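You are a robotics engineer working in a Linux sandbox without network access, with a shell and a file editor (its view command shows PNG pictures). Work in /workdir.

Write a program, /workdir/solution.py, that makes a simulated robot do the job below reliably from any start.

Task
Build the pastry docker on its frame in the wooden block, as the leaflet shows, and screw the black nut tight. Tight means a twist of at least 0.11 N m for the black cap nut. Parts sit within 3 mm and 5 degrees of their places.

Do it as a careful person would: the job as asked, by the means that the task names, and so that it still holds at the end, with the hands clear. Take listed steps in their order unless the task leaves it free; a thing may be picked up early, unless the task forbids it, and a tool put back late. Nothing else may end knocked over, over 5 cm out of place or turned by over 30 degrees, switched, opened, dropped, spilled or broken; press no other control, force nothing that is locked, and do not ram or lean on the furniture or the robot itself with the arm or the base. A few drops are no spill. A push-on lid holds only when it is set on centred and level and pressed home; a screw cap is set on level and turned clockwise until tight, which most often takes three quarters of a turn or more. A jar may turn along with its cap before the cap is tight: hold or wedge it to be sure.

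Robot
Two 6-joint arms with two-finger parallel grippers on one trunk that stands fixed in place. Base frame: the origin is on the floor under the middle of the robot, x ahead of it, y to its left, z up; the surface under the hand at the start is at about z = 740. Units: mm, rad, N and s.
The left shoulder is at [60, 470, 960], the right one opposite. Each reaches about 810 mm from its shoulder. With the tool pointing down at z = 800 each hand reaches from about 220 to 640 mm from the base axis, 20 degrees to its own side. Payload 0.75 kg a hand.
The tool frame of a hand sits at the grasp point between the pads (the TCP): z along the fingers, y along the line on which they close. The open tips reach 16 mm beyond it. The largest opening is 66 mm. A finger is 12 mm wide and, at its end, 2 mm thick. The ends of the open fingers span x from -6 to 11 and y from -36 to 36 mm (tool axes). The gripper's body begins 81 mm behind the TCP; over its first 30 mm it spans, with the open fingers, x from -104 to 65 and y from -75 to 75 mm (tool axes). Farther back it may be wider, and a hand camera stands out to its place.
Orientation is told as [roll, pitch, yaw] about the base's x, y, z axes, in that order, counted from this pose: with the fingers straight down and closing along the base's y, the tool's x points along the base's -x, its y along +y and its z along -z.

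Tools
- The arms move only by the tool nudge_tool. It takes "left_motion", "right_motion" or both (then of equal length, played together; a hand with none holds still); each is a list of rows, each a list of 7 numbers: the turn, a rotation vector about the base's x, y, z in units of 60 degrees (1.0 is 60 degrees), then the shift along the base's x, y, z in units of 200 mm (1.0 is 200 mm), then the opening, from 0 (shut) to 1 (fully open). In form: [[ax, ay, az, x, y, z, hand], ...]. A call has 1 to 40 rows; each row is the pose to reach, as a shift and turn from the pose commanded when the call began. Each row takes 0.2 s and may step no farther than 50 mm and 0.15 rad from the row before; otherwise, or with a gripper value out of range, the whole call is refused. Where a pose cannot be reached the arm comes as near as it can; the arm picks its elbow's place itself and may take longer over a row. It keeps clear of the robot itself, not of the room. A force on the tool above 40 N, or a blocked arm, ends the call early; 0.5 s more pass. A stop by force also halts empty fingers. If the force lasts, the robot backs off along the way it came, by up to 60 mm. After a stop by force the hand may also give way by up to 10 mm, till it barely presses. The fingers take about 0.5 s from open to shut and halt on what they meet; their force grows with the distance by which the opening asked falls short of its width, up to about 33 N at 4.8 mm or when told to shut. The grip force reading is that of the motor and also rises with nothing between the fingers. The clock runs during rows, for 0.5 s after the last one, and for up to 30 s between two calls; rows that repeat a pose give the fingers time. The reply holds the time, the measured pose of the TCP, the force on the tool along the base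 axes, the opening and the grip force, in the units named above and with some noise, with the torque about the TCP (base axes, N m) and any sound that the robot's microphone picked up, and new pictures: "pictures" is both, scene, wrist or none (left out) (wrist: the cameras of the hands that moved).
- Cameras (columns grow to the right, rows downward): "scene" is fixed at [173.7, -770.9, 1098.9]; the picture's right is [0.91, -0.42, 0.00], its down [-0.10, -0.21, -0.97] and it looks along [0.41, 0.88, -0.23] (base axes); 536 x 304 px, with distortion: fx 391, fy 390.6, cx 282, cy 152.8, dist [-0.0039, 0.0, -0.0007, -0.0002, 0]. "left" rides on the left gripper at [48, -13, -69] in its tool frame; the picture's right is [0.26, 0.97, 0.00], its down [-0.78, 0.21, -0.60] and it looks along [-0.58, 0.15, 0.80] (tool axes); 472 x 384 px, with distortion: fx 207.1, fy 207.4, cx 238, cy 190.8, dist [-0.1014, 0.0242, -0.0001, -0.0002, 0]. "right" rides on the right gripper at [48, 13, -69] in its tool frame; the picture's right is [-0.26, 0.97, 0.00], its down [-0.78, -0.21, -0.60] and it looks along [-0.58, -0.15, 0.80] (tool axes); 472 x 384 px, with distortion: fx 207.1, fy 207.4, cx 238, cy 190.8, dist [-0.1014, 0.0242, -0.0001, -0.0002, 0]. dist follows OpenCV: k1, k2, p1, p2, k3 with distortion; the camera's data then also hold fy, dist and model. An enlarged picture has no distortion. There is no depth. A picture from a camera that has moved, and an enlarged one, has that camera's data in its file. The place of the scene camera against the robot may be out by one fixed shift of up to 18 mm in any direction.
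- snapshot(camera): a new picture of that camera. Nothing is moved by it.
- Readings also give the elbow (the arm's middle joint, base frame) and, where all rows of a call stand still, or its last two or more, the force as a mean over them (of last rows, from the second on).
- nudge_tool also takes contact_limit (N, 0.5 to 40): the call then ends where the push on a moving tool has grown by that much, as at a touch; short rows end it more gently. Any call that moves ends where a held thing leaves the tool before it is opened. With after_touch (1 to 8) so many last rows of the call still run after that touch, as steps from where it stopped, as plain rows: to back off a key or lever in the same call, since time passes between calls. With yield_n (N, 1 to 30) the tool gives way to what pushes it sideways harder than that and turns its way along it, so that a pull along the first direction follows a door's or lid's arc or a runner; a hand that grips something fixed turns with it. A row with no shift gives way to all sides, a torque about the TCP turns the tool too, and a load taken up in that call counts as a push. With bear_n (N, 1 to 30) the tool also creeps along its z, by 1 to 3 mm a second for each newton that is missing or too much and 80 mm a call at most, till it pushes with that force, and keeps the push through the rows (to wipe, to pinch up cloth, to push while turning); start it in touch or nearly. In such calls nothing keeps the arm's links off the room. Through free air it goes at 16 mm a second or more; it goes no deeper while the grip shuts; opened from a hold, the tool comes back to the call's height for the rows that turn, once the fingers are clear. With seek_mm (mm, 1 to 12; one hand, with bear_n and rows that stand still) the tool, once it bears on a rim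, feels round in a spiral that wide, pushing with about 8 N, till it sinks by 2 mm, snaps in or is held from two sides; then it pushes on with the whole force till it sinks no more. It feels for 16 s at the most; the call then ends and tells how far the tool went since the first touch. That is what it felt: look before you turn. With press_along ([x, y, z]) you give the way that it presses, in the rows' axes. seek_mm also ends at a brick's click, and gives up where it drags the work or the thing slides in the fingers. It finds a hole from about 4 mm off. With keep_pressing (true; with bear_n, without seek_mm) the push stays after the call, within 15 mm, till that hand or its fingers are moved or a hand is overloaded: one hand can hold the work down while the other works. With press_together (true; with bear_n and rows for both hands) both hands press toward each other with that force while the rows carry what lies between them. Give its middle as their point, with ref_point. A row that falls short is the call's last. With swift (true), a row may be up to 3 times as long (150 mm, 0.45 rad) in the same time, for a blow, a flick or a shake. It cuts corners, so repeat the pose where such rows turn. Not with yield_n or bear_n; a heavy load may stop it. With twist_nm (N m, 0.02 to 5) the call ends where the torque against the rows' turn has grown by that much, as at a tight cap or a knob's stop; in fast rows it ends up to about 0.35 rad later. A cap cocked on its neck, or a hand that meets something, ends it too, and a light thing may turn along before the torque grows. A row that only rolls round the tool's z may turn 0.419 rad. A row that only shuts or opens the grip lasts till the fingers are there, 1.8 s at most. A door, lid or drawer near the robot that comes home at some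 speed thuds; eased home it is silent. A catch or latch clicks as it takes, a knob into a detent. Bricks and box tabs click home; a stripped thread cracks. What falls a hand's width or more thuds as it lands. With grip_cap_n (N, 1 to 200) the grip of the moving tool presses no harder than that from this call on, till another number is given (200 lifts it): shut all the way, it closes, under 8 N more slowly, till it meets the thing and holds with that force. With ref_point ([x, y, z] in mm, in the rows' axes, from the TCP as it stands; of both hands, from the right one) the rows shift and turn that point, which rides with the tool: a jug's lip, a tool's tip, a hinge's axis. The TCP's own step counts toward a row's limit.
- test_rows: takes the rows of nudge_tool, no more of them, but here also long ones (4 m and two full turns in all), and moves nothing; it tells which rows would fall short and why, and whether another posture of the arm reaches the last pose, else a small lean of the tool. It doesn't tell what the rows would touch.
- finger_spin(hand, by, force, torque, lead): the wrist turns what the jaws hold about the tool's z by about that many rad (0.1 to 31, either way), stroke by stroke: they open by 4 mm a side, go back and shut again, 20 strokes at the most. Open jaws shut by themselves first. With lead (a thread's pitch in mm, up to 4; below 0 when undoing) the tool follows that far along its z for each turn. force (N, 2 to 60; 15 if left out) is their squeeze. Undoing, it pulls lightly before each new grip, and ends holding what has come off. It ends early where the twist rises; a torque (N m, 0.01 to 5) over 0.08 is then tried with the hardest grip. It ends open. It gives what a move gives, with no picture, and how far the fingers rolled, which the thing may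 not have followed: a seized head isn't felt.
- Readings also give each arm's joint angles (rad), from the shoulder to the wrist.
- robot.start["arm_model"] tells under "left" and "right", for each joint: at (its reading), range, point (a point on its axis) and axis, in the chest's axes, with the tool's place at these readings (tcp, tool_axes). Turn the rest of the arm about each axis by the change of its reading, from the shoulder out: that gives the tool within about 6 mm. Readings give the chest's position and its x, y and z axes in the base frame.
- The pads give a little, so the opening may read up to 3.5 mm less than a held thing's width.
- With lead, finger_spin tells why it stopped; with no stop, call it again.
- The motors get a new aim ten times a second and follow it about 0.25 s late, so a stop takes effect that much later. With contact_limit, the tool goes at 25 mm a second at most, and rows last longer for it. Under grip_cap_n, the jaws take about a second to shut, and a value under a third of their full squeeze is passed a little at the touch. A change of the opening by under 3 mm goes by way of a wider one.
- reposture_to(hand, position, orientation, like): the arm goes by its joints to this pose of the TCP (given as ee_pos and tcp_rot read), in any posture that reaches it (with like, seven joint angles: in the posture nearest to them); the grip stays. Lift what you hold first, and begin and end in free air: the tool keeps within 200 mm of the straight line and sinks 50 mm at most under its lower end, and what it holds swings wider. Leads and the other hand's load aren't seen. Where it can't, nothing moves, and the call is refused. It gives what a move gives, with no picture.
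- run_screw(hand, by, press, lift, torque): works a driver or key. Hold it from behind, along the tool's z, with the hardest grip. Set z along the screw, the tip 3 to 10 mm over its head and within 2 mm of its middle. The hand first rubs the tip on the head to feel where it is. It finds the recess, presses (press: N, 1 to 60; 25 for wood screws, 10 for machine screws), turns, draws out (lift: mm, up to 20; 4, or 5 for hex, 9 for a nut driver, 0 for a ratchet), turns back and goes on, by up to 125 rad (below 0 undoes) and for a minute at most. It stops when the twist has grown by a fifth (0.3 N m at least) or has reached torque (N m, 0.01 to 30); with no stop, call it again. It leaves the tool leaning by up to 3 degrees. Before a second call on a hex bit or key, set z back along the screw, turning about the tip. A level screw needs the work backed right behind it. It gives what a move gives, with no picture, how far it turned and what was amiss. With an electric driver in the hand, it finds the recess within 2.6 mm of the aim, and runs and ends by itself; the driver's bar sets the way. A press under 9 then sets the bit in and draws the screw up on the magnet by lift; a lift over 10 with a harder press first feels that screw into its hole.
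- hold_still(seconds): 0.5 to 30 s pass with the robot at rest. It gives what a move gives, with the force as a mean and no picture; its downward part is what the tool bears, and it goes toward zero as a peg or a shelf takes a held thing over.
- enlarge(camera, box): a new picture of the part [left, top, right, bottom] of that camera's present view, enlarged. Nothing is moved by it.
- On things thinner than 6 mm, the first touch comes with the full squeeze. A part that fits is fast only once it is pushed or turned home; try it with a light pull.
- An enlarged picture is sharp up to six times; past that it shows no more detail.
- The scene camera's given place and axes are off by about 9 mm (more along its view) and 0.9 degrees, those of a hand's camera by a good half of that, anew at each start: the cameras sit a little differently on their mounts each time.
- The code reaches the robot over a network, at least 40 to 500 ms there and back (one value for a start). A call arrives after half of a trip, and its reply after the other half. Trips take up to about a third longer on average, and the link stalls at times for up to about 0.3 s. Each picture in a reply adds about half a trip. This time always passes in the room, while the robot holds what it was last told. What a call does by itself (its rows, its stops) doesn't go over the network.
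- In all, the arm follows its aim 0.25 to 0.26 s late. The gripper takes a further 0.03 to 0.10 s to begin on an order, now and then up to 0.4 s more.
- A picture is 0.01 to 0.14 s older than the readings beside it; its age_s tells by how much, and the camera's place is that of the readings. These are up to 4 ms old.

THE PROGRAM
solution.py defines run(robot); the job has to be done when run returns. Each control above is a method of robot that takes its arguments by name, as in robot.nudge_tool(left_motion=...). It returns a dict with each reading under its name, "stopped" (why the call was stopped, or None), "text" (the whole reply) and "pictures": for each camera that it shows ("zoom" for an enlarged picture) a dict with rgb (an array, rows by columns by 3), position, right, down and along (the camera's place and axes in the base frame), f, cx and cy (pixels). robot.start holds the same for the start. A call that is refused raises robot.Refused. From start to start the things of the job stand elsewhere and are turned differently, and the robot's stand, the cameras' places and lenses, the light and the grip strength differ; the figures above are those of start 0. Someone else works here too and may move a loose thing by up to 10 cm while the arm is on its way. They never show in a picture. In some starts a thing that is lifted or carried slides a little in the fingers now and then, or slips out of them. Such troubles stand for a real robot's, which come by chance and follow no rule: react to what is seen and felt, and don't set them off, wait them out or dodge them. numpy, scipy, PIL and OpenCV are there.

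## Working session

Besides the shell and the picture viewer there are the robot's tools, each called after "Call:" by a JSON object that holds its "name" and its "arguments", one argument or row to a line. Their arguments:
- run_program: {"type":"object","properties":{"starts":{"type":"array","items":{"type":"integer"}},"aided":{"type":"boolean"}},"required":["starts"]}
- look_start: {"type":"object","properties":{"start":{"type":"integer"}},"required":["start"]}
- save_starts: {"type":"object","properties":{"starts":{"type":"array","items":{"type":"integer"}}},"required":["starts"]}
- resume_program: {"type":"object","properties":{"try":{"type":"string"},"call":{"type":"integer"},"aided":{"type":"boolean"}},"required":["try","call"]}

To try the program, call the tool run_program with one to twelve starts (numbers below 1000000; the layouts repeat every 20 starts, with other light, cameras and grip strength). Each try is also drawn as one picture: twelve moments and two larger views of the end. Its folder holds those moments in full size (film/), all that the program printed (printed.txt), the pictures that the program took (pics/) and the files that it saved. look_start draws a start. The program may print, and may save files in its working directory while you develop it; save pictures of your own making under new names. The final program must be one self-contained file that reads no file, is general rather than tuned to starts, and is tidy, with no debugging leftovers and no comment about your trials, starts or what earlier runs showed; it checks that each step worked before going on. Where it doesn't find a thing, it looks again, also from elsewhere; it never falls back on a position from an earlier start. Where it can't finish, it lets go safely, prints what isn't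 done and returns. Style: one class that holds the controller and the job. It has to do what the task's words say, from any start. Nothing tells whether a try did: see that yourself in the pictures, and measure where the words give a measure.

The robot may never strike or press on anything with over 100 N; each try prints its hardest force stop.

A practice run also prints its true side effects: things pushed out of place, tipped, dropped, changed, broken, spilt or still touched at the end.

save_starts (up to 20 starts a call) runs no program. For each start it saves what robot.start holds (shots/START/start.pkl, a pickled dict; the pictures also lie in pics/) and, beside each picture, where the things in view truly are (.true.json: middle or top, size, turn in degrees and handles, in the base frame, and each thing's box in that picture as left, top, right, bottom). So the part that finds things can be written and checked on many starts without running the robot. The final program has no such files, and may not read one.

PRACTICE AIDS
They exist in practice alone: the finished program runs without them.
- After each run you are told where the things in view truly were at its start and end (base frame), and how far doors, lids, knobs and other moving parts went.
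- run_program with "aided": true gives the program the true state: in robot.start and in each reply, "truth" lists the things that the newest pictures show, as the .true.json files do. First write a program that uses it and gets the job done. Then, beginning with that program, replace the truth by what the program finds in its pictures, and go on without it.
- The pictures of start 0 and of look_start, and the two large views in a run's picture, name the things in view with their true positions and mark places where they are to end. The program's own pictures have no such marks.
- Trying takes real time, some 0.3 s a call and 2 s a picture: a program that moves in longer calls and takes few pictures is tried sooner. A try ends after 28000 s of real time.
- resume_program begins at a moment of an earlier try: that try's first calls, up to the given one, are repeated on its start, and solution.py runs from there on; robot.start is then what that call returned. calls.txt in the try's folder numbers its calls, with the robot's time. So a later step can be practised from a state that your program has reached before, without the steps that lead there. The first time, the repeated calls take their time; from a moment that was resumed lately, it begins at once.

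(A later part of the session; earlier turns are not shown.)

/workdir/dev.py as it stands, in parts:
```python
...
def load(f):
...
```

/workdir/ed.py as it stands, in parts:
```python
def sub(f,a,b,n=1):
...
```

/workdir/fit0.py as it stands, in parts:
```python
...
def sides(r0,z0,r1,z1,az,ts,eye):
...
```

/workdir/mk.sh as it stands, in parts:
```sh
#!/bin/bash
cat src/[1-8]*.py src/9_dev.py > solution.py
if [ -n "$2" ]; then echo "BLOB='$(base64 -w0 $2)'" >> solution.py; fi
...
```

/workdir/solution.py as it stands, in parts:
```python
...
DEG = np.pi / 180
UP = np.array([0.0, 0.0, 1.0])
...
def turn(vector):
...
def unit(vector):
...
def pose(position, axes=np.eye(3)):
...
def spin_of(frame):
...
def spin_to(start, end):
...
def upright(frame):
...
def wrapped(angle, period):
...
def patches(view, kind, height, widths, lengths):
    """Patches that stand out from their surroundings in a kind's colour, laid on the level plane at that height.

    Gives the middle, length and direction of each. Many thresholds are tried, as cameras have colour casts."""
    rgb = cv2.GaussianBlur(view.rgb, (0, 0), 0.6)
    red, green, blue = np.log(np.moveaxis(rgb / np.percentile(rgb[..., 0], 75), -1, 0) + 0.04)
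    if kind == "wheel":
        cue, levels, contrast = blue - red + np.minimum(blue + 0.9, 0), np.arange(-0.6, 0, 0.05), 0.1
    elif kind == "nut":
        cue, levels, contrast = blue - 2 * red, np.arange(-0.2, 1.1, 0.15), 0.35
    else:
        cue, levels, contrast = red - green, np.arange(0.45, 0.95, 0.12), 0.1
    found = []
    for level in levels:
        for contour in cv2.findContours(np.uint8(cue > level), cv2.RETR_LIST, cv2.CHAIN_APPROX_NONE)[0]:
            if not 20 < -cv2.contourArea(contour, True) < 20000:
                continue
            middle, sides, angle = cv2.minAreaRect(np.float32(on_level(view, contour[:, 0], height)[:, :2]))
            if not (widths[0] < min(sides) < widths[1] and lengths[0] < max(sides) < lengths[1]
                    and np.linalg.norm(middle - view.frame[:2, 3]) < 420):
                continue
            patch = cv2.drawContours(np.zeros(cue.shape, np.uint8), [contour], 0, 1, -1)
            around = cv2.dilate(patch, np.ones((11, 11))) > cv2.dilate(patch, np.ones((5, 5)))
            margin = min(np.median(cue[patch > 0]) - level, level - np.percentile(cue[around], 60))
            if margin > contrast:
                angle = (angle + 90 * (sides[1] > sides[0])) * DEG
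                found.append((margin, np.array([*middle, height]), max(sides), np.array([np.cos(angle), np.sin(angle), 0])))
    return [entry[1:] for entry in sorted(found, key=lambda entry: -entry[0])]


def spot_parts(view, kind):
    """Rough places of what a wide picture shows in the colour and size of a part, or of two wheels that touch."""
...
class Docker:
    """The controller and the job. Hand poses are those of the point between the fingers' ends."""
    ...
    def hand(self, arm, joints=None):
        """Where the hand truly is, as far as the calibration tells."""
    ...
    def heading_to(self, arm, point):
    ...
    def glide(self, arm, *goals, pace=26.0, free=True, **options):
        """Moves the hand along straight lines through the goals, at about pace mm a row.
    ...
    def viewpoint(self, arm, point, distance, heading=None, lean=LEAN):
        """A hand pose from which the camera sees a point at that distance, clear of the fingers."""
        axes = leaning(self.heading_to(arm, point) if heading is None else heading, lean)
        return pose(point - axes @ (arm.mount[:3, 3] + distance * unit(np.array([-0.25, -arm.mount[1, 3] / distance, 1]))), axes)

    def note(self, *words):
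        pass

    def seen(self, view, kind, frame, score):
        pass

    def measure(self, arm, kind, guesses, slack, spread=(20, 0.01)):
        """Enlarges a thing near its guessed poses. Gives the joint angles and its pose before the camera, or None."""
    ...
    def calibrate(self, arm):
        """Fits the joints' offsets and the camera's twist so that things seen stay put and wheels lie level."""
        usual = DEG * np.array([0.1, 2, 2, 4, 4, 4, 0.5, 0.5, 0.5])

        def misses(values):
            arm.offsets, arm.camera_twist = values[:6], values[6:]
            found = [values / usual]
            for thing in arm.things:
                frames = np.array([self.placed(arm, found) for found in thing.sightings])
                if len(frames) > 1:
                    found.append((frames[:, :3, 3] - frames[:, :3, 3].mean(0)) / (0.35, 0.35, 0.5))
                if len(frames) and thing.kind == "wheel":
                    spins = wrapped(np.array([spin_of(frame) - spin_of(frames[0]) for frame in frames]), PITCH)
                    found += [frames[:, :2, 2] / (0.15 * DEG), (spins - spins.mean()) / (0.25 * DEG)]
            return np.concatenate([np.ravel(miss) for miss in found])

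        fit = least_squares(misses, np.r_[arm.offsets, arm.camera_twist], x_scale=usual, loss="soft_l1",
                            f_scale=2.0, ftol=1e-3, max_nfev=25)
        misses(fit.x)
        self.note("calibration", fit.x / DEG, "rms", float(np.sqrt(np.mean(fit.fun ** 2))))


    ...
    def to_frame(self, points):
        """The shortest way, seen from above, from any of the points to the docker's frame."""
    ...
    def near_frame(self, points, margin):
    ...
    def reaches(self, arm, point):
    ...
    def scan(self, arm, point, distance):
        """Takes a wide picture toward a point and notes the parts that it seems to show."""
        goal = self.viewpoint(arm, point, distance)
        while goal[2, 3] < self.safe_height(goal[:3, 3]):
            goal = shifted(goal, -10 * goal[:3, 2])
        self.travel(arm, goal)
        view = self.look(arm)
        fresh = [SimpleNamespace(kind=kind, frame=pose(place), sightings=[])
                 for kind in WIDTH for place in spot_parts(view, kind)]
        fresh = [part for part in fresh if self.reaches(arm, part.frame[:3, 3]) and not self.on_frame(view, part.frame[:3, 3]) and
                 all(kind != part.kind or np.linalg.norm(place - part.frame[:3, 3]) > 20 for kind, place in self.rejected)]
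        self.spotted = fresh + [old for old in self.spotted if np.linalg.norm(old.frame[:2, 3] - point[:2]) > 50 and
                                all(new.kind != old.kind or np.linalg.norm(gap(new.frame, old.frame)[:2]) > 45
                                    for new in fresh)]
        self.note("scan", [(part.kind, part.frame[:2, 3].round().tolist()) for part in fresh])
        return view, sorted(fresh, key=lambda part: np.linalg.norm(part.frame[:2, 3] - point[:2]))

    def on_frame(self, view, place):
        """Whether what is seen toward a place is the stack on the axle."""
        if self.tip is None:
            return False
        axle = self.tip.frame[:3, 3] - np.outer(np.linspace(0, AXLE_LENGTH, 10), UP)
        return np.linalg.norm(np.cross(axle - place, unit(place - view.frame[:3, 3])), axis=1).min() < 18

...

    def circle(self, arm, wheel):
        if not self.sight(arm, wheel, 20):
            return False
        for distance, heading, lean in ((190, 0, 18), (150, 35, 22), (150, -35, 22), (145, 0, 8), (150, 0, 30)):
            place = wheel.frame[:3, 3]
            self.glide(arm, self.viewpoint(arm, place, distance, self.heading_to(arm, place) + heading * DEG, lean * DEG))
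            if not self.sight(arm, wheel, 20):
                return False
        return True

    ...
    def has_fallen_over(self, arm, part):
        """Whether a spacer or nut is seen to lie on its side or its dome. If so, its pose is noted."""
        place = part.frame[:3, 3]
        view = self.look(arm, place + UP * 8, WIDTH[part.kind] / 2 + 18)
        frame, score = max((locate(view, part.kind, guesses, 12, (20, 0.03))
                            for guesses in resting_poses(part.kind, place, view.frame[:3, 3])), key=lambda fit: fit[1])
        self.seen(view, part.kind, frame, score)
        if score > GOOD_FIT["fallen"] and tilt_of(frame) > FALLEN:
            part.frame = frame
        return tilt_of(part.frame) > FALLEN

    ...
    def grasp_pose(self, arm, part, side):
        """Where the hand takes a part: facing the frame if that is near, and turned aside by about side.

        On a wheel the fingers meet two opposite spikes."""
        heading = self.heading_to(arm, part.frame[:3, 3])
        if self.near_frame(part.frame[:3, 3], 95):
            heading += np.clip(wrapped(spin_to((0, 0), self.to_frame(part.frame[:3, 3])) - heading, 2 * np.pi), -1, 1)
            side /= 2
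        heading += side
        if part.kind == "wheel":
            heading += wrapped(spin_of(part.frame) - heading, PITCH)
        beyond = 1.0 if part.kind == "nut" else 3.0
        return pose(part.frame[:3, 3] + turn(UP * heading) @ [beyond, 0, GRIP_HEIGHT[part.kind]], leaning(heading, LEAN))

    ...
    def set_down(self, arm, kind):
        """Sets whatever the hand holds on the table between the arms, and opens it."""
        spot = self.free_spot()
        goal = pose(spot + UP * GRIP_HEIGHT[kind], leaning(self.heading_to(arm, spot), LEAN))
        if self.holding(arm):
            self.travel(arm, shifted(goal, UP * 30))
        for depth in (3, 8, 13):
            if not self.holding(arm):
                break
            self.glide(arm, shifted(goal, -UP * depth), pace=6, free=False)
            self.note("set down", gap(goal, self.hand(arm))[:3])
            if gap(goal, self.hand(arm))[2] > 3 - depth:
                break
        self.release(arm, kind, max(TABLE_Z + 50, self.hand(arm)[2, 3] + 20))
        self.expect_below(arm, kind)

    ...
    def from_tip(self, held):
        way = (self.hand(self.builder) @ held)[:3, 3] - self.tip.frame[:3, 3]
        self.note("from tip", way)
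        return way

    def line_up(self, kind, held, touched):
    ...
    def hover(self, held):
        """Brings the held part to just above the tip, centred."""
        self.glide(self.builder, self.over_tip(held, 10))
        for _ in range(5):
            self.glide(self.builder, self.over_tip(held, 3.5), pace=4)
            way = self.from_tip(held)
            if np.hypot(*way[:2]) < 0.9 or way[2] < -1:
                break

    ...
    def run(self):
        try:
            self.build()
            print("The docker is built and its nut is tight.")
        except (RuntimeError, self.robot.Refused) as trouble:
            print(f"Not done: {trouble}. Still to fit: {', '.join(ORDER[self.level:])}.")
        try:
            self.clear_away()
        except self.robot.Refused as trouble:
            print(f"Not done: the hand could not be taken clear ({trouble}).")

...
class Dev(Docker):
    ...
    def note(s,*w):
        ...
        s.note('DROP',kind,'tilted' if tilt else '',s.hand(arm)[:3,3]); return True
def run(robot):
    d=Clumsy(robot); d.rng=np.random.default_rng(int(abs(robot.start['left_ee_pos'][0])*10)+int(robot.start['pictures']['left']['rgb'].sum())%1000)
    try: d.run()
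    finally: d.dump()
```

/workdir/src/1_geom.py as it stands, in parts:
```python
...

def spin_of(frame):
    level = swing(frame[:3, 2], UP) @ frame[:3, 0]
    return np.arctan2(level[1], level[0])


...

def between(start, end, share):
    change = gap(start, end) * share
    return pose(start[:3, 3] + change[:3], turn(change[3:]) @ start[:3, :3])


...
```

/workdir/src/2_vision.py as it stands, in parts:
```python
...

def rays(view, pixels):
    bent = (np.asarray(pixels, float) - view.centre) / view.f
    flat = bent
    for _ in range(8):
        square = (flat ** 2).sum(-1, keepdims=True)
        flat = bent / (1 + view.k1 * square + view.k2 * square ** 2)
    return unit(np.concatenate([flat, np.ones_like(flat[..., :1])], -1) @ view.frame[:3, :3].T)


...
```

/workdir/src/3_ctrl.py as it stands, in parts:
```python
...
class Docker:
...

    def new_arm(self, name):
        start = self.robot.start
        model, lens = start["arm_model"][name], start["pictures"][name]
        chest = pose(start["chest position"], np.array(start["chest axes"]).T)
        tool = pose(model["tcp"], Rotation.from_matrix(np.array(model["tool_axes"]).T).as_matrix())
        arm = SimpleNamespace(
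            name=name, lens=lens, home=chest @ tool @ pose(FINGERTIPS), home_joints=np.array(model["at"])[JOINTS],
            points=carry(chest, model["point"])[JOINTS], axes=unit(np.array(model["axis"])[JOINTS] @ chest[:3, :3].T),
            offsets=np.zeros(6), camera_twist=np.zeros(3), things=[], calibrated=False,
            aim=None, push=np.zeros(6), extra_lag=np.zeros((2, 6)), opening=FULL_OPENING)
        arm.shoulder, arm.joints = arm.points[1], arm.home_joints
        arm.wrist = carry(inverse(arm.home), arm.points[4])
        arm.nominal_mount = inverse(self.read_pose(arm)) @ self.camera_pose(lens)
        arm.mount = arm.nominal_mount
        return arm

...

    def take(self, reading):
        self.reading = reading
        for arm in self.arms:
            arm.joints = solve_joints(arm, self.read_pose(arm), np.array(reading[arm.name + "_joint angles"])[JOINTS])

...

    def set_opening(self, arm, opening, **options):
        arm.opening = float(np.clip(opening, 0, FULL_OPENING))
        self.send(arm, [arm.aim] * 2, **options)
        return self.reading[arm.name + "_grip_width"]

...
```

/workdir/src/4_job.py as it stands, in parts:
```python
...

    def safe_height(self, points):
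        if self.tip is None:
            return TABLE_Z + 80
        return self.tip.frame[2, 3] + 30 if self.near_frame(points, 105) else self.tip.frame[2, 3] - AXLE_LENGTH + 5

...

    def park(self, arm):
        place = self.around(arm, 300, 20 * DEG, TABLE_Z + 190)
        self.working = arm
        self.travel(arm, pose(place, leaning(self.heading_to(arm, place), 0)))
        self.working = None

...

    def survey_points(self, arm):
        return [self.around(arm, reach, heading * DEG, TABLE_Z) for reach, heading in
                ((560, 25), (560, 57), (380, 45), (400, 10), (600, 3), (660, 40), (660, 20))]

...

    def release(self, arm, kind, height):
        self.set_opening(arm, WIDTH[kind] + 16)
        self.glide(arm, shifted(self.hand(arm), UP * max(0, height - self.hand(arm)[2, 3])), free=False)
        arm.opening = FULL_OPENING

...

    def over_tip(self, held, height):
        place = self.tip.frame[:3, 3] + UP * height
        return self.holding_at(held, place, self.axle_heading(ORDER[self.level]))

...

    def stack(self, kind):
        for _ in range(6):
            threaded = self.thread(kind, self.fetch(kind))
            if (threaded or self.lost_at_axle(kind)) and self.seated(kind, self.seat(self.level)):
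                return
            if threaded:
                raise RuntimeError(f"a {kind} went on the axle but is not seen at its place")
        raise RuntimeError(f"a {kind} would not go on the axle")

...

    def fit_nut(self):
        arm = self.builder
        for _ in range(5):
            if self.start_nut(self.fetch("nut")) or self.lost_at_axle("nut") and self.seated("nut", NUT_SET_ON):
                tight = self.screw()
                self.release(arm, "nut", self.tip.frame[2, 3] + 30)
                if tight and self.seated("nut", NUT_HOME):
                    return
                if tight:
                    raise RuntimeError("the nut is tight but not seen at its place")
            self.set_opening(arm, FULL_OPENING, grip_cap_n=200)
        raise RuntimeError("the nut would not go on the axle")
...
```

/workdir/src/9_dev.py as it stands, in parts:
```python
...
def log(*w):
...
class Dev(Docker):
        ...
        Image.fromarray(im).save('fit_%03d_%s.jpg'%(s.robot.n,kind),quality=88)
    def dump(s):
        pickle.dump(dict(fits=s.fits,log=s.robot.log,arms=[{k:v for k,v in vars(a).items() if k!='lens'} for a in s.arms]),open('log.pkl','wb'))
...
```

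```bash
cd /workdir && cat > t17.py <<'E'
import pickle,sys,glob,numpy as np
for d in sys.argv[1:]:
    L=pickle.load(open(d+'/log.pkl','rb'))['log']
    out=[]
    for n,name,k,r in L[-34:]:
        t=r.get('truth') or []
        nut=[x for x in t if 'nut' in x['name']]
        fr=[x for x in t if 'frame' in x['name']]
        if name!='nudge_tool' or not nut or not fr: continue
        if r['left_grip_width']>30: 
            if out and out[-1]!='|': out.append('|')
            continue
        out.append('%d/%d:%.2f%s%s'%(nut[0].get('yaw'),fr[0].get('yaw'),r['left_torque'][2],'H' if r['left_finger_force']>26 else '','!' if r.get('stopped') else ''))
    print(d[5:],' '.join(out))
E
python t17.py runs/021_start* runs/020_start2[0246789] 2>&1 | cut -c1-400
```

```text
021_start21 -135/-90:0.06 126/-90:0.02 | 126/-90:0.06 26/-90:0.06 | 26/-90:-0.02 -74/-90:0.19 | -74/-90:-0.06H -77/-90:0.10H -80/-90:0.16H -82/-90:0.18H -86/-90:0.19H -87/-90:0.22H -89/-91:0.20H -91/-90:0.20H -91/-90:0.22H -94/-90:0.16H -94/-91:0.35H -95/-91:0.39H |
021_start23 -36/-90:0.04 -136/-90:0.08 | -136/-90:0.06 124/-90:0.08 | 124/-90:0.05 24/-90:0.05 | 24/-90:0.00 -76/-91:0.15 | -76/-90:0.05 -90/-90:-0.27! | -90/-90:0.07H -93/-90:0.24H -96/-91:0.30H |
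021_start32 -134/-92:-0.05 127/-92:0.06 | 128/-92:0.01 27/-92:0.06 | 27/-92:0.03 -73/-92:0.10 | -73/-92:-0.08 -90/-91:-0.19! | -91/-91:0.03H -93/-91:0.25H -96/-91:0.23H -99/-93:0.40H |
021_start33 -129/-84:0.01 132/-84:0.07 | 132/-84:0.09 33/-84:0.07 | 33/-84:0.02 -67/-84:0.07 | -68/-84:-0.01 -98/-84:-0.10! | -98/-84:0.01H -100/-85:0.34H -102/-87:0.32H |
021_start34 -63/-92:0.03 | -63/-92:-0.06 -163/-92:0.10 | -163/-92:-0.04 99/-92:0.07 | 99/-92:-0.05 0/-92:0.04 | 0/-92:-0.06 -23/-92:-0.04! | -22/-92:-0.02H -25/-92:0.22H -28/-92:0.20H -31/-92:0.18H -31/-92:0.28H |
021_start35 -43/-90:0.00 -142/-91:0.05 | -143/-91:0.03 117/-91:0.03 | 118/-91:-0.06 18/-91:0.10 | 18/-91:0.06 -81/-91:0.15 | -81/-91:0.01 -101/-91:-0.20! | -101/-91:-0.02H -102/-92:0.17H -102/-92:0.22H -102/-92:0.34H |
021_start36 134/-90:0.04 33/-90:0.02 | 34/-90:-0.07 -67/-90:0.10 | -67/-90:-0.08 -82/-89:-0.21! | -82/-89:0.03 -84/-90:0.23 -85/-90:0.20 -86/-90:0.19 -86/-90:0.13 -86/-90:0.16 -86/-90:0.10 -86/-90:0.17 -87/-90:0.16 -89/-91:0.32 -89/-91:0.33 |
021_start37 -133/-90:-0.08 127/-90:0.07 | 127/-90:0.03 27/-90:0.05 | 27/-90:-0.01 -72/-91:0.09 | -72/-90:-0.04 -86/-90:-0.22! | -86/-90:0.03H -88/-90:0.22H -91/-90:0.18H -94/-90:0.22H -95/-90:0.37H |
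021_start38 -90/-90:-0.02 -93/-90:0.21 -95/-90:0.25 -98/-90:0.22 -99/-90:0.19 -99/-91:0.22 -99/-91:0.15 -99/-91:0.13 -99/-91:0.12 -99/-91:0.08 -99/-90:0.11 -99/-91:0.19 | -99/-91:-0.01 -98/-90:-0.18! | -98/-90:0.01 -99/-91:0.29 -100/-91:0.33 |
021_start39 -141/-91:0.06 | -140/-91:0.04 120/-91:0.09 | 119/-91:-0.06 19/-91:0.08 | 19/-91:0.03 -79/-91:0.09 | -80/-91:0.05 -104/-91:-0.21! | -104/-91:-0.14H -105/-92:0.22H -105/-91:0.13H -106/-92:0.25H -106/-92:0.38H |
020_start20 124/-91:-0.07 24/-92:0.09 | 25/-91:-0.02 -76/-91:0.15 | -76/-91:-0.06 -88/-91:-0.20! | -88/-91:0.00H -90/-91:0.18H -93/-91:0.18H -95/-91:0.13H -97/-91:0.29H -97/-91:0.27H -98/-92:0.24H -97/-91:0.22H -98/-92:0.19H -97/-91:0.13H -97/-91:0.21H -98/-92:0.28H |
020_start22 -137/-90:-0.02 123/-90:0.08 | 124/-90:-0.05 22/-90:0.03 | 22/-90:-0.05 -77/-91:0.11 | -77/-90:-0.06 -88/-90:-0.23! | -89/-90:-0.04 -91/-90:0.25 -94/-90:0.24 -96/-90:0.21 -98/-91:0.28 -98/-91:0.25 |
020_start24 -139/-91:0.01 121/-91:0.07 | 120/-92:-0.01 19/-92:0.08 | 20/-92:-0.02 -77/-92:0.12 | -77/-92:0.01 -91/-91:-0.22! | -91/-91:-0.08H -93/-92:0.27H -96/-92:0.20H -99/-92:0.29H -102/-95:0.29H -105/-98:0.44H |
020_start26 -39/-91:0.07 -138/-91:0.02 | -138/-91:0.07 122/-90:0.08 | 122/-90:-0.07 22/-90:0.06 | 22/-90:0.00 -78/-91:0.13 | -78/-90:0.01 -95/-90:-0.19! | -95/-90:0.03H -97/-92:0.36H -99/-93:0.38H |
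020_start27 -133/-91:-0.03 128/-91:0.05 | 128/-91:-0.05 27/-91:0.04 | 27/-91:-0.01 -73/-91:0.11 | -73/-91:-0.09 -87/-90:-0.09! | -87/-90:-0.03H -89/-91:0.25H -92/-91:0.25H -95/-91:0.21H -97/-92:0.27H -98/-93:0.35H |
020_start28 -41/-90:-0.03 -141/-90:0.04 | -141/-90:0.03 119/-90:0.03 | 119/-90:-0.03 19/-90:0.08 | 19/-90:0.03 -78/-90:0.11 | -78/-90:-0.09 -92/-90:-0.19! | -92/-90:0.17H -95/-90:0.27H -97/-91:0.38H |
020_start29 -48/-90:-0.01 -149/-90:0.10 | -149/-90:-0.07 110/-90:0.08 | 110/-90:0.00 11/-90:0.06 | 11/-90:-0.03 -87/-90:0.17 | -87/-90:-0.01H -90/-90:0.18H -92/-90:0.24H -95/-91:0.24H -99/-91:0.21H -101/-91:0.25H -102/-92:0.36H |
```

```bash
cd /workdir && cat > t18.py <<'E'
import pickle,sys,glob,numpy as np
d=sys.argv[1]
L=pickle.load(open(d+'/log.pkl','rb'))['log']
last=None
for n,name,k,r in L:
    t=r.get('truth') or []
    b=[x for x in t if 'block' in x['name']]
    if not b: continue
    c=np.array(b[0].get('centre') or b[0].get('top'))
    if last is None or np.linalg.norm(c-last)>1.5:
        print(n,name,c,b[0].get('yaw'),r.get('left_ee_pos'),r.get('right_ee_pos')); last=c
E
python t18.py runs/021_start33
```

```text
1 reposture_to [536.   0. 783.] -90.0 [260.5, 128.1, 1103.2] [333.7, -112.9, 1018.9]
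90 nudge_tool [546.   0. 791.] -90.0 [612.0, 89.1, 792.0] [338.8, -367.3, 946.5]
91 nudge_tool [536.   0. 783.] -90.0 [611.5, 90.4, 785.8] [338.8, -367.2, 946.5]
108 nudge_tool [533.   0. 783.] -88.0 [599.4, 89.6, 796.2] [338.8, -367.3, 946.5]
114 nudge_tool [547.   1. 793.] -88.0 [607.3, 90.8, 788.8] [338.8, -367.3, 946.5]
116 nudge_tool [533.   0. 783.] -88.0 [608.4, 91.5, 781.7] [338.8, -367.3, 946.5]
121 nudge_tool [530.   0. 783.] -86.0 [594.7, 86.5, 793.9] [338.8, -367.3, 946.5]
134 nudge_tool [526.   0. 783.] -83.0 [590.1, 90.4, 792.4] [338.8, -367.3, 946.5]
483 nudge_tool [526.  -2. 783.] -83.0 [508.2, 50.0, 886.8] [341.5, -365.3, 949.0]
493 nudge_tool [526.  -4. 783.] -83.0 [509.5, 48.3, 886.5] [341.5, -365.3, 949.0]
508 nudge_tool [527.  -6. 783.] -83.0 [509.4, 46.4, 886.0] [341.5, -365.3, 949.1]
523 nudge_tool [527.  -8. 783.] -83.0 [511.5, 43.9, 884.0] [341.5, -365.3, 949.1]
543 nudge_tool [528. -11. 783.] -83.0 [512.1, 40.9, 884.4] [341.5, -365.3, 949.1]
548 nudge_tool [528. -13. 783.] -84.0 [511.3, 39.9, 884.2] [341.5, -365.3, 949.1]
563 nudge_tool [529. -15. 783.] -84.0 [512.3, 37.5, 883.3] [341.5, -365.3, 949.1]
581 nudge_tool [529. -17. 783.] -84.0 [514.0, 35.4, 882.1] [341.5, -365.3, 949.1]
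597 nudge_tool [526. -17. 783.] -86.0 [512.0, 43.6, 887.0] [341.5, -365.3, 949.1]
```

```bash
cd /workdir && sed -n '/^\[80 /,/^\[140 /p' runs/021_start33/log.txt | grep -v calibration | cut -c1-170 | head -70; ls runs/021_start33/pics | head -50 | tr '\n' ' '
```

```text
[80 140s] DROP spacer  [559.97 120.44 895.82]
[84 146s] scan [('wheel', [611.0, 296.0]), ('spacer', [589.0, 97.0])]
[85 146s] seen spacer [587.56  94.38 742.35] axis [ 0.4  -0.68] score 0.61
[85 146s]    TRUE red spacer [598.0, 94.0, 745.0] tilt 0 yaw -100.0
[86 146s] seen spacer [588.16  93.92 741.52] axis [ 0.16 -0.16] score 0.57
[86 146s]    TRUE red spacer [598.0, 94.0, 745.0] tilt 0 yaw -100.0
[89 154s] seen spacer [588.31  93.35 741.95] axis [-0.  -0.3] score 0.83
[89 154s]    TRUE red spacer [598.0, 94.0, 745.0] tilt 0 yaw -100.0
[90 156s] settle [-14.64   3.56 -28.4 ] [ 5.65  9.1  -1.15]
[91 158s] settle [-14.04   2.15 -22.26] [ 5.31  8.95 -0.63]
[92 160s] settle [-14.33   1.89 -21.36] [ 5.55  9.19 -0.94]
[93 161s] settle [-14.46   1.69 -21.23] [ 5.52  9.21 -1.23]
[97 168s] scan [('wheel', [613.0, 291.0]), ('spacer', [589.0, 96.0])]
[98 168s] seen spacer [587.62  94.31 742.32] axis [ 0.78 -0.59] score 0.63
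[98 168s]    TRUE red spacer [598.0, 94.0, 745.0] tilt 0 yaw -100.0
[99 168s] seen spacer [587.83  94.16 741.96] axis [ 0.25 -0.15] score 0.59
[99 168s]    TRUE red spacer [598.0, 94.0, 745.0] tilt 0 yaw -100.0
[102 176s] seen spacer [588.7   93.25 741.33] axis [-0.23 -0.35] score 0.82
[102 176s]    TRUE red spacer [598.0, 94.0, 745.0] tilt 0 yaw -100.0
[103 179s] settle [-11.12   0.87 -21.59] [ 5.14  8.47 -0.78]
[104 180s] settle [-12.56   0.48 -19.93] [ 5.05  8.88 -0.86]
[105 182s] settle [-12.71   0.48 -19.6 ] [ 4.99  8.99 -0.97]
[106 183s] settle [-12.68   0.45 -19.51] [ 4.97  8.89 -0.98]
[110 190s] scan [('wheel', [614.0, 289.0]), ('spacer', [588.0, 94.0])]
[111 190s] seen spacer [588.34  93.93 741.44] axis [ 0.47 -0.79] score 0.68
[111 190s]    TRUE red spacer [598.0, 94.0, 745.0] tilt 0 yaw -100.0
[112 190s] seen spacer [588.28  93.9  741.7 ] axis [ 0.11 -0.13] score 0.62
[112 190s]    TRUE red spacer [598.0, 94.0, 745.0] tilt 0 yaw -100.0
[115 198s] seen spacer [588.64  93.32 740.39] axis [ 0.25 -0.46] score 0.76
[115 198s]    TRUE red spacer [598.0, 94.0, 745.0] tilt 0 yaw -100.0
[116 200s] settle [-10.04  -0.46 -17.82] [ 2.17  3.44 -0.67]
[117 202s] settle [-10.03  -0.25 -17.79] [ 2.11  3.76 -0.34]
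[118 203s] settle [-10.03  -0.15 -17.41] [ 1.88  3.45 -0.32]
[119 204s] settle [-10.72   0.11 -16.86] [ 1.98  3.6  -0.73]
[123 211s] scan [('wheel', [614.0, 289.0]), ('spacer', [586.0, 94.0])]
[124 211s] seen spacer [588.39  93.36 741.48] axis [ 0.44 -0.48] score 0.79
[124 211s]    TRUE red spacer [598.0, 94.0, 745.0] tilt 0 yaw -100.0
[125 211s] seen spacer [588.27  93.39 741.72] axis [ 0.23 -0.21] score 0.81
[125 211s]    TRUE red spacer [598.0, 94.0, 745.0] tilt 0 yaw -100.0
[128 220s] seen spacer [588.99  92.63 741.11] axis [-0.08 -0.42] score 0.82
[128 220s]    TRUE red spacer [598.0, 94.0, 745.0] tilt 0 yaw -100.0
[129 222s] settle [ -7.06  -3.27 -11.12] [ 7.27 13.99 -0.42]
[130 224s] settle [-7.65 -2.88 -9.15] [ 7.61 14.36 -0.47]
[131 226s] settle [-6.85 -3.61 -7.83] [ 7.24 13.89 -0.72]
[132 228s] settle [-6.93 -3.34 -6.76] [ 7.38 13.95 -0.55]
[136 236s] scan [('wheel', [613.0, 293.0]), ('spacer', [586.0, 93.0])]
[137 236s] seen spacer [588.85  92.93 741.52] axis [ 0.49 -0.45] score 0.82
[137 236s]    TRUE red spacer [598.0, 94.0, 745.0] tilt 0 yaw -100.0
[138 236s] seen spacer [588.88  92.9  741.42] axis [ 0.19 -0.2 ] score 0.79
[138 236s]    TRUE red spacer [598.0, 94.0, 745.0] tilt 0 yaw -100.0
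[141 244s] seen spacer [588.26  93.51 740.69] axis [ 0.21 -0.22] score 0.76
[141 244s]    TRUE red spacer [598.0, 94.0, 745.0] tilt 0 yaw -100.0
[142 246s] settle [-5.13 -2.93 -3.71] [-0.    0.78 -0.46]
[143 247s] settle [-4.22 -2.62 -3.56] [ 0.17  0.51 -0.41]
[144 249s] settle [-4.34 -2.6  -3.44] [ 0.22  0.55 -0.53]
[145 250s] settle [-3.23 -3.03 -3.34] [ 0.    0.04 -0.25]
[148 253s] seen spacer [576.82  94.33 749.62] axis [ 2.5  -1.75] score 0.72
[148 253s]    TRUE red spacer [587.0, 95.0, 753.0] tilt 3 yaw -102.0
[148 253s] held [ 1.19 -0.36  1.81] axis [-0.4   0.   -0.92] width 17.8
  [149] nudge_tool: heard: thud
[151 259s] DROP spacer  [523.21  68.7  881.51]
[154 261s] seen spacer [525.66  70.53 790.6 ] axis [ 0.06 -0.33] score 0.09
[154 261s]    TRUE red spacer [555.0, 77.0, 773.0] tilt 0 yaw -103.0
[156 264s] seen spacer [533.09  67.43 782.8 ] axis [-0.12 -0.54] score 0.16
[156 264s]    TRUE red spacer [555.0, 77.0, 773.0] tilt 0 yaw -103.0
[158 267s] seen spacer [518.77  63.58 787.76] axis [-0.4  -0.16] score 0.12
[158 267s]    TRUE red spacer [555.0, 77.0, 773.0] tilt 0 yaw -103.0
[160 271s] scan [('wheel', [618.0, 288.0]), ('spacer', [566.0, 63.0])]
[161 271s] seen spacer [545.98  75.74 770.05] axis [ 0.38 -0.56] score 0.81
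[161 271s]    TRUE red spacer [555.0, 77.0, 773.0] tilt 0 yaw -103.0
000_left.json 000_left.png 000_right.json 000_right.png 000_scene.json 000_scene.png 005_zoom.json 005_zoom.png 007_right.json 007_right.png 008_zoom.json 008_zoom.png 011_zoom.json 011_zoom.png 013_zoom.json 013_zoom.png 016_zoom.json 016_zoom.png 018_zoom.json 018_zoom.png 021_zoom.json 021_zoom.png 024_right.json 024_right.png 028_zoom.json 028_zoom.png 030_left.json 030_left.png 031_zoom.json 031_zoom.png 034_zoom.json 034_zoom.png 036_zoom.json 036_zoom.png 039_zoom.json 039_zoom.png 041_zoom.json 041_zoom.png 044_zoom.json 044_zoom.png 047_left.json 047_left.png 049_left.json 049_left.png 052_zoom.json 052_zoom.png 053_zoom.json 053_zoom.png 055_left.json 055_left.png 
```

```bash
cd /workdir && cat > fin.py <<'E'
import glob,re,ast
src=''.join(open(f).read() for f in sorted(glob.glob('src/[1-8]*.py')))
src=src.replace('''    def note(self, *words):
        pass

    def seen(self, view, kind, frame, score):
        pass

''','')
src=re.sub(r'(?m)^ *self\.(note|seen)\(.*\n','',src)
src=src.rstrip('\n')+'\n\n\ndef run(robot):\n    Docker(robot).run()\n'
open('solution.py','w').write(src)
tree=ast.parse(src)
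names=[n.name for n in ast.walk(tree) if isinstance(n,ast.FunctionDef)]
names+=[t.id for n in tree.body if isinstance(n,ast.Assign) for T in n.targets for t in ast.walk(T) if isinstance(t,ast.Name)]
print('unused',[n for n in names if len(re.findall(r'\b%s\b'%n,src))<2])
print('long',[(i+1,len(l)) for i,l in enumerate(src.split('\n')) if len(l)>120])
print(len(src.split('\n')),'lines')
E
python fin.py; python -m pyflakes solution.py 2>&1 | head; python -m pycodestyle --max-line-length=120 solution.py 2>&1 | head -20; grep -n "upright(" solution.py
```

```text
unused ['__init__']
long [(405, 124), (586, 129), (704, 130), (705, 123), (739, 122), (818, 121)]
1169 lines
python3.13: No module named pyflakes
python3.13: No module named pycodestyle
105:def upright(frame):
```

```bash
cd /workdir && cat ed.py && cp -r src src_021 && python - <<'E'
from ed import *
sub(g,'''def upright(frame):
    return pose(frame[:3, 3], turn(UP * spin_of(frame)))


''','')
sub(b,'''                angle = (angle + 90 * (sides[1] > sides[0])) * DEG
                found.append((margin, np.array([*middle, height]), max(sides), np.array([np.cos(angle), np.sin(angle), 0])))
''','''                way = turn(UP * (angle + 90 * (sides[1] > sides[0])) * DEG)[:, 0]
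                found.append((margin, np.array([*middle, height]), max(sides), way))
''')
sub(c,'''        return pose(point - axes @ (arm.mount[:3, 3] + distance * unit(np.array([-0.25, -arm.mount[1, 3] / distance, 1]))), axes)
''','''        sight_line = distance * unit(np.array([-0.25, -arm.mount[1, 3] / distance, 1]))
        return pose(point - axes @ (arm.mount[:3, 3] + sight_line), axes)
''')
sub(c,'''        misses(fit.x)
''','''        arm.offsets, arm.camera_twist = fit.x[:6], fit.x[6:]
''')
sub(j,'''        fresh = [SimpleNamespace(kind=kind, frame=pose(place), sightings=[])
                 for kind in WIDTH for place in spot_parts(view, kind)]
        fresh = [part for part in fresh if self.reaches(arm, part.frame[:3, 3]) and not self.on_frame(view, part.frame[:3, 3]) and
                 all(kind != part.kind or np.linalg.norm(place - part.frame[:3, 3]) > 20 for kind, place in self.rejected)]
''','''        fresh = [SimpleNamespace(kind=kind, frame=pose(place), sightings=[])
                 for kind in WIDTH for place in spot_parts(view, kind)
                 if self.reaches(arm, place) and not self.on_frame(view, place) and not self.is_rejected(kind, place)]
''')
sub(j,'''    def on_frame(self, view, place):''','''    def is_rejected(self, kind, place):
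        """Whether a closer look has already shown that no part of that kind lies at a place."""
        return any(kind == other and np.linalg.norm(place - spot) < 20 for other, spot in self.rejected)

    def on_frame(self, view, place):''')
sub(j,'''    def circle(self, arm, wheel):
''','''    def circle(self, arm, wheel):
        """Measures a wheel from several sides. Tells whether it was seen from all of them."""
''')
sub(j,'''            self.glide(arm, self.viewpoint(arm, place, distance, self.heading_to(arm, place) + heading * DEG, lean * DEG))
''','''            heading = self.heading_to(arm, place) + side * DEG
            self.glide(arm, self.viewpoint(arm, place, distance, heading, lean * DEG))
''')
sub(j,'for distance, heading, lean in ((190','for distance, side, lean in ((190')
sub(j,'''            heading += np.clip(wrapped(spin_to((0, 0), self.to_frame(part.frame[:3, 3])) - heading, 2 * np.pi), -1, 1)
''','''            toward = spin_to((0, 0), self.to_frame(place))
            heading += np.clip(wrapped(toward - heading, 2 * np.pi), -1, 1)
''')
sub(j,'''        heading = self.heading_to(arm, part.frame[:3, 3])
        if self.near_frame(part.frame[:3, 3], 95):
''','''        place = part.frame[:3, 3]
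        heading = self.heading_to(arm, place)
        if self.near_frame(place, 95):
''')
sub(j,'''        return pose(part.frame[:3, 3] + turn(UP * heading) @ [beyond''','''        return pose(place + turn(UP * heading) @ [beyond''')
sub(j,'''        way = (self.hand(self.builder) @ held)[:3, 3] - self.tip.frame[:3, 3]
        self.note("from tip", way)
        return way
''','''        """The way from the axle's tip to the held part."""
        return (self.hand(self.builder) @ held)[:3, 3] - self.tip.frame[:3, 3]
''')
sub(j,'''                    self.from_tip(held)
                    self.release''','''                    self.release''')
sub(j,'''        except (RuntimeError, self.robot.Refused) as trouble:''','''        except Exception as trouble:''')
E
python - <<'E'
import re
p='/workdir/src/9_dev.py'; s=open(p).read()
s=s.replace("    def dump(s):","    def from_tip(s,held):\n        w=super().from_tip(held); s.note('from tip',w); return w\n    def dump(s):")
open(p,'w').write(s)
E
python fin.py; python - <<'E'
import ast
t=ast.parse(open('/workdir/solution.py').read())
print([n.name for n in ast.walk(t) if isinstance(n,ast.FunctionDef) and not ast.get_docstring(n)])
E
```

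```text
def sub(f,a,b,n=1):
    s=open(f).read(); assert a in s,(f,a); open(f,'w').write(s.replace(a,b) if n==0 else s.replace(a,b,n))
def cut(f,a,b,new):
    s=open(f).read(); i=s.index(a); j=s.index(b,i); open(f,'w').write(s[:i]+new+s[j:])
g,v,b,c,j='src/1_geom.py','src/2_vision.py','src/2b_blobs.py','src/3_ctrl.py','src/4_job.py'
unused ['__init__']
long []
1172 lines
['turn', 'turn_of', 'unit', 'pose', 'inverse', 'carry', 'shifted', 'spin_of', 'spin_to', 'wrapped', 'tilt_of', 'between', 'rays', 'run', '__init__', 'new_arm', 'read_pose', 'take', 'heading_to', 'set_opening', 'camera_pose', 'camera', 'as_view', 'near_frame', 'safe_height', 'reaches', 'park', 'survey_points', 'release', 'over_tip', 'stack', 'fit_nut', 'build', 'run', 'misses']
```

```bash
cd /workdir && python - <<'E'
from ed import *
def doc(f,sig,text,ind=8):
    sub(f,sig+'\n',sig+'\n'+' '*ind+'"""'+text+'"""\n')
doc(g,'def spin_of(frame):','How far a pose is turned about the vertical.',4)
doc(g,'def between(start, end, share):','The pose at that share of the way from one pose to another.',4)
doc(v,'def rays(view, pixels):','Directions in the room that these pixels look along.',4)
doc(c,'    def new_arm(self, name):','The model of an arm and its camera, not yet calibrated.')
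doc(c,'    def take(self, reading):','Keeps a reply as the present state of the arms.')
doc(c,'    def set_opening(self, arm, opening, **options):','Opens or shuts the fingers. Gives the width that they come to.')
doc(j,'    def safe_height(self, points):','The height at which a hand passes clear of everything at these points.')
doc(j,'    def park(self, arm):','Draws a hand back to its own side, out of the way.')
doc(j,'    def survey_points(self, arm):','Points of the table from whose pictures all that an arm reaches is seen.')
doc(j,'    def release(self, arm, kind, height):','Lets a part go and lifts the hand straight up to a height.')
doc(j,'    def over_tip(self, held, height):','The hand pose that has the held part upright at a height above the tip.')
doc(j,'    def stack(self, kind):','Puts the next wheel or spacer on the axle and sees that it sits at its place.')
doc(j,'    def fit_nut(self):','Puts the nut on, screws it tight and sees that it is home.')
E
python fin.py && python -c "import solution"
```

```text
unused ['__init__']
long []
1185 lines
```

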